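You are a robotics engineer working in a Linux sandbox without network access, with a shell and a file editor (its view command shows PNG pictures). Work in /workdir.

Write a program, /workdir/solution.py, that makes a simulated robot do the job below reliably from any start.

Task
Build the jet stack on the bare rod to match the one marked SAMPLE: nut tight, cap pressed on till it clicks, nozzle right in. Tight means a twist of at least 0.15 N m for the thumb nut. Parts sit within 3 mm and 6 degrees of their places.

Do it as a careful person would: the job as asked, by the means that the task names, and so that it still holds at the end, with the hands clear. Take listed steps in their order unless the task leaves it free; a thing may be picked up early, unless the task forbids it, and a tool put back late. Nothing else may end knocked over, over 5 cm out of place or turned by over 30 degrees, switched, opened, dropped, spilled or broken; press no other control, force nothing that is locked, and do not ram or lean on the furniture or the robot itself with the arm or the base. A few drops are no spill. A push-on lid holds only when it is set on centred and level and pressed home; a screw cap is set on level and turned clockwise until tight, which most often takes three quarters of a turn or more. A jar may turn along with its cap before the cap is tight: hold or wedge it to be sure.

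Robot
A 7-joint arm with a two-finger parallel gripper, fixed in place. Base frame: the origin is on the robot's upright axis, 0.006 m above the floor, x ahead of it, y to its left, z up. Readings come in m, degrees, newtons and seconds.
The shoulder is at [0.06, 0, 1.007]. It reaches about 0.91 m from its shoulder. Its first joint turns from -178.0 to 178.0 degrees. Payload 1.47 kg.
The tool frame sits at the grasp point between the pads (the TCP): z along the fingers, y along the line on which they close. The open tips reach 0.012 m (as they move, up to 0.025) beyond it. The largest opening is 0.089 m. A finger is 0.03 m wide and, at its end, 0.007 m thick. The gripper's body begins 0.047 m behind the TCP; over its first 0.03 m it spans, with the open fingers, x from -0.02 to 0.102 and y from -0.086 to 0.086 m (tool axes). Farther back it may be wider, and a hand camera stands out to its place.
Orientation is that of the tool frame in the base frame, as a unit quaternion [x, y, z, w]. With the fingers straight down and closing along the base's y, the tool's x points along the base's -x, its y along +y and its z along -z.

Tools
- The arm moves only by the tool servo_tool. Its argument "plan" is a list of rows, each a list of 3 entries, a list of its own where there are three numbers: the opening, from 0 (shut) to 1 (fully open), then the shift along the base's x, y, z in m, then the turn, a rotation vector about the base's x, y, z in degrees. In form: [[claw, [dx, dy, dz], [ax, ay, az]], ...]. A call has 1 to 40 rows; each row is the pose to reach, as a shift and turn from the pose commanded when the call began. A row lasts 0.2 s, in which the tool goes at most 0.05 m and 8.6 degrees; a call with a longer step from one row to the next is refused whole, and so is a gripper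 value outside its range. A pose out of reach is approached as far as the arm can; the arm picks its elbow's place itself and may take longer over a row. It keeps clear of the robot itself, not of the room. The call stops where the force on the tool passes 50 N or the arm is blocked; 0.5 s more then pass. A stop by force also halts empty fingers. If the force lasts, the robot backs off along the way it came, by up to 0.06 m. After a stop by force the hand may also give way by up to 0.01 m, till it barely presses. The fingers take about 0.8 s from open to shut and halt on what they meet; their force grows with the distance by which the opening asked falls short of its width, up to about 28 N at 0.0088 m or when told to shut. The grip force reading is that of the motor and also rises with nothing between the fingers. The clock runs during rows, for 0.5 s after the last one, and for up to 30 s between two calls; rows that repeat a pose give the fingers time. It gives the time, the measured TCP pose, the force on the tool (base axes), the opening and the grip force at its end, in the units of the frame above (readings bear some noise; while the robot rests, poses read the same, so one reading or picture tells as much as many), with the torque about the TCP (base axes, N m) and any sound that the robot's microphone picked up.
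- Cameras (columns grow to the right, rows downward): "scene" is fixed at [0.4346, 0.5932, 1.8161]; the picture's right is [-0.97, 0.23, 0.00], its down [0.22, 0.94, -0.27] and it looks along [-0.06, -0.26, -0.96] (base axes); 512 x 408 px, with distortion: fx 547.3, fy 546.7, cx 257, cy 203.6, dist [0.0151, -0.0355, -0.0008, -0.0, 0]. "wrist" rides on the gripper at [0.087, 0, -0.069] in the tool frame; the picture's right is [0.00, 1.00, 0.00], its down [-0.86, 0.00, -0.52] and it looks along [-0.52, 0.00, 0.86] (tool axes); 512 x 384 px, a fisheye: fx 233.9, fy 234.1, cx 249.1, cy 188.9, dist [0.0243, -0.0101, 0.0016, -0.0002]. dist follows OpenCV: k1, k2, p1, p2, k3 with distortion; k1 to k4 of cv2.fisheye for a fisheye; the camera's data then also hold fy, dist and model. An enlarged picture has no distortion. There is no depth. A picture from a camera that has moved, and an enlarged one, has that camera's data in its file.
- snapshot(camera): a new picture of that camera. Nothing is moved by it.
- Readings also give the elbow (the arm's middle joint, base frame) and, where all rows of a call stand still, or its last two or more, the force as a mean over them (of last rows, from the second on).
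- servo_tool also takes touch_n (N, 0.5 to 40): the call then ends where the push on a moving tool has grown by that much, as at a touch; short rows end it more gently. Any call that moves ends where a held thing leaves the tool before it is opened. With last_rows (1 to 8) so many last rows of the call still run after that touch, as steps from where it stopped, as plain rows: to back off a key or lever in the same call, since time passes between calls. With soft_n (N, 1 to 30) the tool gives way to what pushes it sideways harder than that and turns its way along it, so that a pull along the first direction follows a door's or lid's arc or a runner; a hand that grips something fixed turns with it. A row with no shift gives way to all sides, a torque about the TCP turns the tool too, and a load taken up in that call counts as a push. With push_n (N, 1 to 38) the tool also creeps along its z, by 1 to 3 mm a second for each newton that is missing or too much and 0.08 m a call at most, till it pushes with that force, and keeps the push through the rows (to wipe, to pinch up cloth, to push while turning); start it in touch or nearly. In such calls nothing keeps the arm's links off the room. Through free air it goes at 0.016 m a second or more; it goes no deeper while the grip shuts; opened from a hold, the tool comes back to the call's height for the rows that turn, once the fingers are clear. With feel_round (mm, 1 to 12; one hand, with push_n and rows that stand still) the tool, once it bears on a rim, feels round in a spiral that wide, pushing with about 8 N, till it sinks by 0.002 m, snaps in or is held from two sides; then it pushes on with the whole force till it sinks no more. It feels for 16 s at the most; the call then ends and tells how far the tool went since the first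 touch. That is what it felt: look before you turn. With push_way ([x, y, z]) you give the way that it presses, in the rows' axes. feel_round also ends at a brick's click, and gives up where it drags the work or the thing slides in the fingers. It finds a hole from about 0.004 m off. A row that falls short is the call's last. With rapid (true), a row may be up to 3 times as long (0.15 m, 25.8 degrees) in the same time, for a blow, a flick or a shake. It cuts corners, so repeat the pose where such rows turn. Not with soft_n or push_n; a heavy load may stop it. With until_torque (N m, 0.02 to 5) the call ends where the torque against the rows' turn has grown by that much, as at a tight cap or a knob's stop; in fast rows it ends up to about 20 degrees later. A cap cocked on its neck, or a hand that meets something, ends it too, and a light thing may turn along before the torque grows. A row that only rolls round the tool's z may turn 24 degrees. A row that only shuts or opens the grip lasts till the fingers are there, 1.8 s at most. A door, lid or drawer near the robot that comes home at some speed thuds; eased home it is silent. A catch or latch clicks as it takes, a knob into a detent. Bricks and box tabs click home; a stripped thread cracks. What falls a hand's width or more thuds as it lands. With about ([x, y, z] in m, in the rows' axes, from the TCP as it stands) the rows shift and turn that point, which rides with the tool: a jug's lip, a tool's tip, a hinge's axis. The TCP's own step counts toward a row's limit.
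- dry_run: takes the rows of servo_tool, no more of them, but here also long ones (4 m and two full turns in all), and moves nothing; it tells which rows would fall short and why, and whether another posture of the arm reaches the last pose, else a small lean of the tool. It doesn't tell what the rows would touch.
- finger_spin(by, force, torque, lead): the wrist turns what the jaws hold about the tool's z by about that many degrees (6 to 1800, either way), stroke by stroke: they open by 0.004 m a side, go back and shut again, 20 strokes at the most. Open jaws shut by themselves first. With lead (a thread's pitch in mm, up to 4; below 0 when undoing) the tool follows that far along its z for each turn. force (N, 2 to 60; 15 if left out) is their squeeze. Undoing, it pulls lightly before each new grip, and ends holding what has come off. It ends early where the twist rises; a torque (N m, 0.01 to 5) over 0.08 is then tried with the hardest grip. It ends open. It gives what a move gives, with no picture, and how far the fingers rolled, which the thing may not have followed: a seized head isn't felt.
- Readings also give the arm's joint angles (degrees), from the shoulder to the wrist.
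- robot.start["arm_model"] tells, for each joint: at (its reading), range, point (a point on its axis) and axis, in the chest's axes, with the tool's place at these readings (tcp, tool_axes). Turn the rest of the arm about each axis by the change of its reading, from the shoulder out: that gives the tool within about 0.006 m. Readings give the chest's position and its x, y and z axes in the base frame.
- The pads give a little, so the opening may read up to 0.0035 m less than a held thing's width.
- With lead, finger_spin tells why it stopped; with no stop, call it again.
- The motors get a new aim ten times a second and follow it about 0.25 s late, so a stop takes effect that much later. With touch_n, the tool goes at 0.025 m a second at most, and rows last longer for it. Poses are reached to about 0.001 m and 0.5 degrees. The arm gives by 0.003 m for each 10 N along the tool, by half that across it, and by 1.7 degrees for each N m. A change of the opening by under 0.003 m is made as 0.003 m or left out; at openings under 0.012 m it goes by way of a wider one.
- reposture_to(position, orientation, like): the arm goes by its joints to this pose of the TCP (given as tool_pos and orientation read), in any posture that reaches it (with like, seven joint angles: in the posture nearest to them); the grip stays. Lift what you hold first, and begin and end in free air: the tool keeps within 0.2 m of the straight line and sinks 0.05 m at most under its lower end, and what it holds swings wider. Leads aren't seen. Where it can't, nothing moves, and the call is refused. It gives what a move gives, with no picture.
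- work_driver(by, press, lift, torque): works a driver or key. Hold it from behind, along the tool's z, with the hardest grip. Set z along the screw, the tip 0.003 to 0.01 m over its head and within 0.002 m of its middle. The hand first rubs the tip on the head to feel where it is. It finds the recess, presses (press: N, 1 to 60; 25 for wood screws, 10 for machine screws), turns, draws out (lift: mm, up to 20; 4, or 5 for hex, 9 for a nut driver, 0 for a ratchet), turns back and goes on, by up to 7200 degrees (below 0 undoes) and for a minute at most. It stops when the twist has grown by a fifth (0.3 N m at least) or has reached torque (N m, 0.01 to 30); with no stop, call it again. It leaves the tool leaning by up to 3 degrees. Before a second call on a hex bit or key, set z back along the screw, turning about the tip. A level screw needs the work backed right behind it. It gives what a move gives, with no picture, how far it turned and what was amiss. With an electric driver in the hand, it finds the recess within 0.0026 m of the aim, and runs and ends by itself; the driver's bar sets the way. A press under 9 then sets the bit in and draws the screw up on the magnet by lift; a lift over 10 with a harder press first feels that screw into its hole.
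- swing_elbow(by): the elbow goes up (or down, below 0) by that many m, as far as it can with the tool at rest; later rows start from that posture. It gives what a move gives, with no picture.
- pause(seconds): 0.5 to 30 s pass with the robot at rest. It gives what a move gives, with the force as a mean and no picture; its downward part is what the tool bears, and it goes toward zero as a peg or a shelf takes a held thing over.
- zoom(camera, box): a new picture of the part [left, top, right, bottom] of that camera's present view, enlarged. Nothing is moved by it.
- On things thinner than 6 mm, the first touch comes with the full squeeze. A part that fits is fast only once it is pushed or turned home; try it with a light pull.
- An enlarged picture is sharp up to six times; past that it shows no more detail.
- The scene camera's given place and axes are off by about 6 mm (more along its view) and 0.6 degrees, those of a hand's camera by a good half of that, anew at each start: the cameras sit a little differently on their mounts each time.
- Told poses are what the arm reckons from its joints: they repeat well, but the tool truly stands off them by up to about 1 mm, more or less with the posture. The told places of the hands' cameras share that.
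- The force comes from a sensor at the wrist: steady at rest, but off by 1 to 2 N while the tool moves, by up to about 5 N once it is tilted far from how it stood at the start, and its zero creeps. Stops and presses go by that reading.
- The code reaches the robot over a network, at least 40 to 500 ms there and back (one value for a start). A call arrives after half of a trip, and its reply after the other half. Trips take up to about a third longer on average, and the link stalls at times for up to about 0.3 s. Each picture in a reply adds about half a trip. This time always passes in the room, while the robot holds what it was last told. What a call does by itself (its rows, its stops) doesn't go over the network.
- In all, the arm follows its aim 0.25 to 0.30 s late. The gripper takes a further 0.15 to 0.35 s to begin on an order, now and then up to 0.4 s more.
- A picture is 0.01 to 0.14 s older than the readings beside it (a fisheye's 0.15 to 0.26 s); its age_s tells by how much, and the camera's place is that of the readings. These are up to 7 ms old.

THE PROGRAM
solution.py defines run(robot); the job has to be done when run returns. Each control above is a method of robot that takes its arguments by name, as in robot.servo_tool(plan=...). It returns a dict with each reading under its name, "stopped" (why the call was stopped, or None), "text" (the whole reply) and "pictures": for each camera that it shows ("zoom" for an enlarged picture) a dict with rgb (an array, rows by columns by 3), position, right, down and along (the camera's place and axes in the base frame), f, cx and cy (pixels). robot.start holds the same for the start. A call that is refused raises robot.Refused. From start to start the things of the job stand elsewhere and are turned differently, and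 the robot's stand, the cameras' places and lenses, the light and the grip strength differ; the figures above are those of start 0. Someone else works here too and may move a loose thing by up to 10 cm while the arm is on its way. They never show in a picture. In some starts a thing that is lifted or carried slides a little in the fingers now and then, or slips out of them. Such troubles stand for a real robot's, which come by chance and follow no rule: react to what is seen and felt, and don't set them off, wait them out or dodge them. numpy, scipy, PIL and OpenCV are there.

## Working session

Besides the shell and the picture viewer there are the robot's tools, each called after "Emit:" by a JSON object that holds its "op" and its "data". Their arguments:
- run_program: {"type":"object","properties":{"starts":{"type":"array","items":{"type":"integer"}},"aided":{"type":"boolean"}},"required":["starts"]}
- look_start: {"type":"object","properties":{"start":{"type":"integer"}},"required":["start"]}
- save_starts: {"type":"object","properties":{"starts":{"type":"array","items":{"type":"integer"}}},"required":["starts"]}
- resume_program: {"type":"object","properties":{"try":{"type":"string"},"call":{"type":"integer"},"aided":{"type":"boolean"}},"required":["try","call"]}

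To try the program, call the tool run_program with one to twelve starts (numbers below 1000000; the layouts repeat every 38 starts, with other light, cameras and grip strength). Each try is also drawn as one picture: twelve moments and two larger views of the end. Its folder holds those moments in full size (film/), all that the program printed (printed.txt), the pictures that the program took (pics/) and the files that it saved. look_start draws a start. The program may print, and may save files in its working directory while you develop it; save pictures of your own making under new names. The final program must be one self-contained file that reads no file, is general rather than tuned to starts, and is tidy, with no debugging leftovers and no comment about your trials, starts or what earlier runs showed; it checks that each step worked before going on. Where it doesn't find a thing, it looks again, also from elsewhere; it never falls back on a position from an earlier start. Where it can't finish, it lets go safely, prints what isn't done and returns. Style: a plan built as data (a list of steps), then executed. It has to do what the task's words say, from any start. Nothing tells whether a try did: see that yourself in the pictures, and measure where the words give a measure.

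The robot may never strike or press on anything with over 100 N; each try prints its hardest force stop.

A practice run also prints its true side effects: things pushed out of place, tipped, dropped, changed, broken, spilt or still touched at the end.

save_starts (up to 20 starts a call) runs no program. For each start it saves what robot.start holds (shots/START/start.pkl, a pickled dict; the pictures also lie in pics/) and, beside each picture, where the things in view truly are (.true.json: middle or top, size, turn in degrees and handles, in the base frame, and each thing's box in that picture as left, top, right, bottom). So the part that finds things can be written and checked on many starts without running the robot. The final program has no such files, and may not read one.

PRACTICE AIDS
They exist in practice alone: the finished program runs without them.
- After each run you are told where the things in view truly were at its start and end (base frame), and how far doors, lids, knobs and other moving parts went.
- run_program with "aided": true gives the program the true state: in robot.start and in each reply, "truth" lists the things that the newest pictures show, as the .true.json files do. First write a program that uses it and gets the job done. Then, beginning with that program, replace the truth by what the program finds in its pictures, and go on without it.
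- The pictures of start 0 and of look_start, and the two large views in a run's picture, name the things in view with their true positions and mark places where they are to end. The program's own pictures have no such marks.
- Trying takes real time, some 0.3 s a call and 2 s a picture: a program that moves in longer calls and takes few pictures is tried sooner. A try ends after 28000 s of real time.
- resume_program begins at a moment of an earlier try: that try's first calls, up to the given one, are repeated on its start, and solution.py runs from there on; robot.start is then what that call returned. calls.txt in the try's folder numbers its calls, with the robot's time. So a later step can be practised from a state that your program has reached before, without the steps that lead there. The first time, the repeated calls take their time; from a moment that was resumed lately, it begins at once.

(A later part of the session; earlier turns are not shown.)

```bash
cd /workdir && grep -h '^room' runs/013*/log.txt; grep -h -e '^set_on' -e '^seated' -e '^stand' runs/014*/log.txt; grep -B4 '^set_on' runs/014*/log.txt | grep touch_n | cut -c1-170
```

```text
room0 -0.216 0.178
room [-149.22  124.25    1.29] [-0.    0.   -0.02] -0.216 0.178
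room0 -0.218 0.178
room [-149.6   123.56    1.41] [-0.   -0.   -0.04] -0.218 0.178
room0 -0.218 0.176
room [-149.58  124.13    0.38] [-0.    0.    0.07] -0.218 0.176
room0 -0.216 0.178
room [-149.05  123.63    2.36] [-0.    0.    0.02] -0.216 0.178
room0 -0.216 0.174
room [-149.5   124.21    0.63] [-0.    0.   -0.05] -0.216 0.174
room0 -0.216 0.178
room [-149.59  123.56    1.14] [-0.   -0.   -0.07] -0.216 0.178
room0 -0.216 0.176
room [-149.65  124.49    0.6 ] [-0.    0.    0.03] -0.216 0.176
room0 -0.22 0.18
room [-148.76  123.2     2.23] [ 0.   -0.   -0.13] -0.22 0.18
room0 -0.22 0.176
room [-153.18  121.35    4.14] [ 0.   -0.    0.13] -0.22 0.176
room0 -0.22 0.178
room [-149.55  124.48    2.02] [ 0.  -0.   0.4] -0.22 0.178
stand 0.7282 [-0.46  0.26 -0.44]
set_on True [ 0.32  0.25 -0.04] [0.  0.2 0.3]
seated splash ring 0.668 [ 0.08  0.48 -0.3 ] 0.1573
stand 0.6591 [-0.3  -0.08 -0.17]
set_on True [0.16 0.64 0.  ] [-0.2  0.   0.3]
seated widest chimney 0.6776 [-0.03  0.4  -0.45] 0.0921
stand 0.625 [-0.34  0.31 -0.29]
set_on True [0.18 0.07 0.02] [ 0.3 -0.1  0.5]
seated widest skirt 0.7375 [-0.03  0.27 -0.43] 0.1549
stand 0.6216 [-0.11  0.13 -0.49]
set_on True [-0.    0.67 -0.27] [-0.3  0.3  0.9]
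seated wide chimney 0.7672 [ 0.21  0.63 -0.71] 0.1992
stand 0.6003 [ 0.08  0.12 -0.38]
set_on True [-0.14  0.6  -0.05] [ 0.2 -0.1  0.6]
seated wide skirt 0.7174 [-0.15  0.36 -0.46] 0.1791
stand 0.654 [ 0.11  0.18 -0.49]
set_on True [ 0.17 -0.13  0.4 ] [-0.1  0.3  0.3]
seated narrow chimney 0.7233 [ 0.63  0.44 -0.61] 0.1923
stand 0.564 [ 0.17 -0.05 -0.43]
set_on True [ 0.04  0.54 56.31] [ 0.1  0.1 -0.1]
seated narrow skirt 0.6896 [-0.36  0.42 -0.17] 0.1401
stand 0.6036 [ 0.07 -0.26  0.47]
set_on True [-0.05  0.78 -0.62] [-0.2 -0.7  1.3]
seated narrowest chimney 0.7061 [ 0.06  0.77 -0.23] 0.5313
stand 0.5738 [ 0.12  0.23 -0.59]
set_on True [-0.29  0.2   0.58] [ 0.2 -0.2  0.5]
seated narrowest skirt 0.752 [-0.15  0.24 -0.35] 0.1297
  #59 servo_tool {'touch_n': 4, 'rows': 40, 'd': [0.0, 0.0, -166.6]} t 111.8 p [340.5 460.7 794.4] F [-0.2  0.2 -0.7] M [-0.02 -0.04  0.  ] w 58.8 23.4 J [ 51  28  -5 114
  #60 servo_tool {'touch_n': 4, 'rows': 6, 'd': [0.0, 0.0, -6.9]} t 113.9 p [340.1 460.7 790.5] F [0.  0.2 0.3] M [-0.03 -0.04 -0.01] w 58.8 23.0 J [ 51  29  -4 114  59  
  #79 servo_tool {'touch_n': 4, 'rows': 40, 'd': [0.0, 0.0, -165.9]} t 151.8 p [340.4 458.3 810.7] F [-0.4  0.1 -0.3] M [-0.01 -0.07 -0.02] w 47.5 25.1 J [ 51  23  -2 120
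  #80 servo_tool {'touch_n': 4, 'rows': 6, 'd': [0.0, 0.0, -6.9]} t 154.0 p [340.7 458.4 807.3] F [-0.2  0.   0.3] M [-0.01 -0.04  0.01] w 47.5 24.2 J [ 51  23  -2 120  6
  #99 servo_tool {'touch_n': 4, 'rows': 17, 'd': [0.0, 0.0, -29.3]} t 186.5 p [340.5 460.8 931.4] F [ 0.2 -0.2 -0.1] M [ 0.   -0.02  0.02] w 58.8 23.4 J [ 48  18  -4 105 
  #101 servo_tool {'touch_n': 4, 'rows': 35, 'd': [0.0, 0.0, -120.4]} t 195.7 p [340.8 461.2 813.9] F [ 0.3 -0.1  0.5] M [-0.01  0.02  0.04] w 58.8 23.2 J [ 47  29  -2 10
  #120 servo_tool {'touch_n': 4, 'rows': 38, 'd': [0.0, 0.0, -135.5]} t 233.5 p [344.6 458.5 840.1] F [-0.3  0.3  0.9] M [-0.07 -0.02  0.03] w 37.9 22.3 J [ 45  27  -1 10
  #139 servo_tool {'touch_n': 4, 'rows': 17, 'd': [0.0, 0.0, -29.5]} t 269.9 p [340.2 462.7 932.4] F [ 0.5 -0.2 -0.2] M [0.01 0.04 0.  ] w 48.8 23.3 J [48 25 -1 93 31 79 
  #141 servo_tool {'touch_n': 4, 'rows': 29, 'd': [0.0, 0.0, -87.4]} t 277.8 p [340.  463.3 848.3] F [ 0.2 -0.1  0.6] M [-0.02  0.02  0.01] w 48.8 22.9 J [48 31  0 98 32 
  #160 servo_tool {'touch_n': 4, 'rows': 32, 'd': [0.0, 0.0, -103.0]} t 314.0 p [342.9 460.8 872.8] F [-0.1  0.3  0.3] M [-0.07 -0.04  0.01] w 28.1 22.5 J [ 49  22   2 10
  #179 servo_tool {'touch_n': 4, 'rows': 17, 'd': [0.0, 0.0, -29.2]} t 347.5 p [338.4 462.  934.1] F [ 0.1  0.1 -0.1] M [-0.04  0.03  0.02] w 38.9 24.1 J [ 64  12  -8 110
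  #198 servo_tool {'touch_n': 4, 'rows': 26, 'd': [0.0, 0.0, -71.1]} t 382.2 p [337.4 463.9 896.6] F [-0.2 -0.7  1.3] M [0.02 0.   0.  ] w 18.7 23.0 J [ 65  18  -6 106   
  #217 servo_tool {'touch_n': 4, 'rows': 17, 'd': [0.0, 0.0, -29.3]} t 418.7 p [336.9 464.1 933. ] F [ 0.4  0.  -0.3] M [-0.02  0.05  0.  ] w 30.0 27.3 J [59 24 -6 90 14 
  #219 servo_tool {'touch_n': 4, 'rows': 17, 'd': [0.0, 0.0, -27.4]} t 424.2 p [337.  463.8 909.3] F [ 0.2 -0.2  0.5] M [-0.02  0.02  0.  ] w 30.0 27.5 J [59 25 -6 92 14 
```

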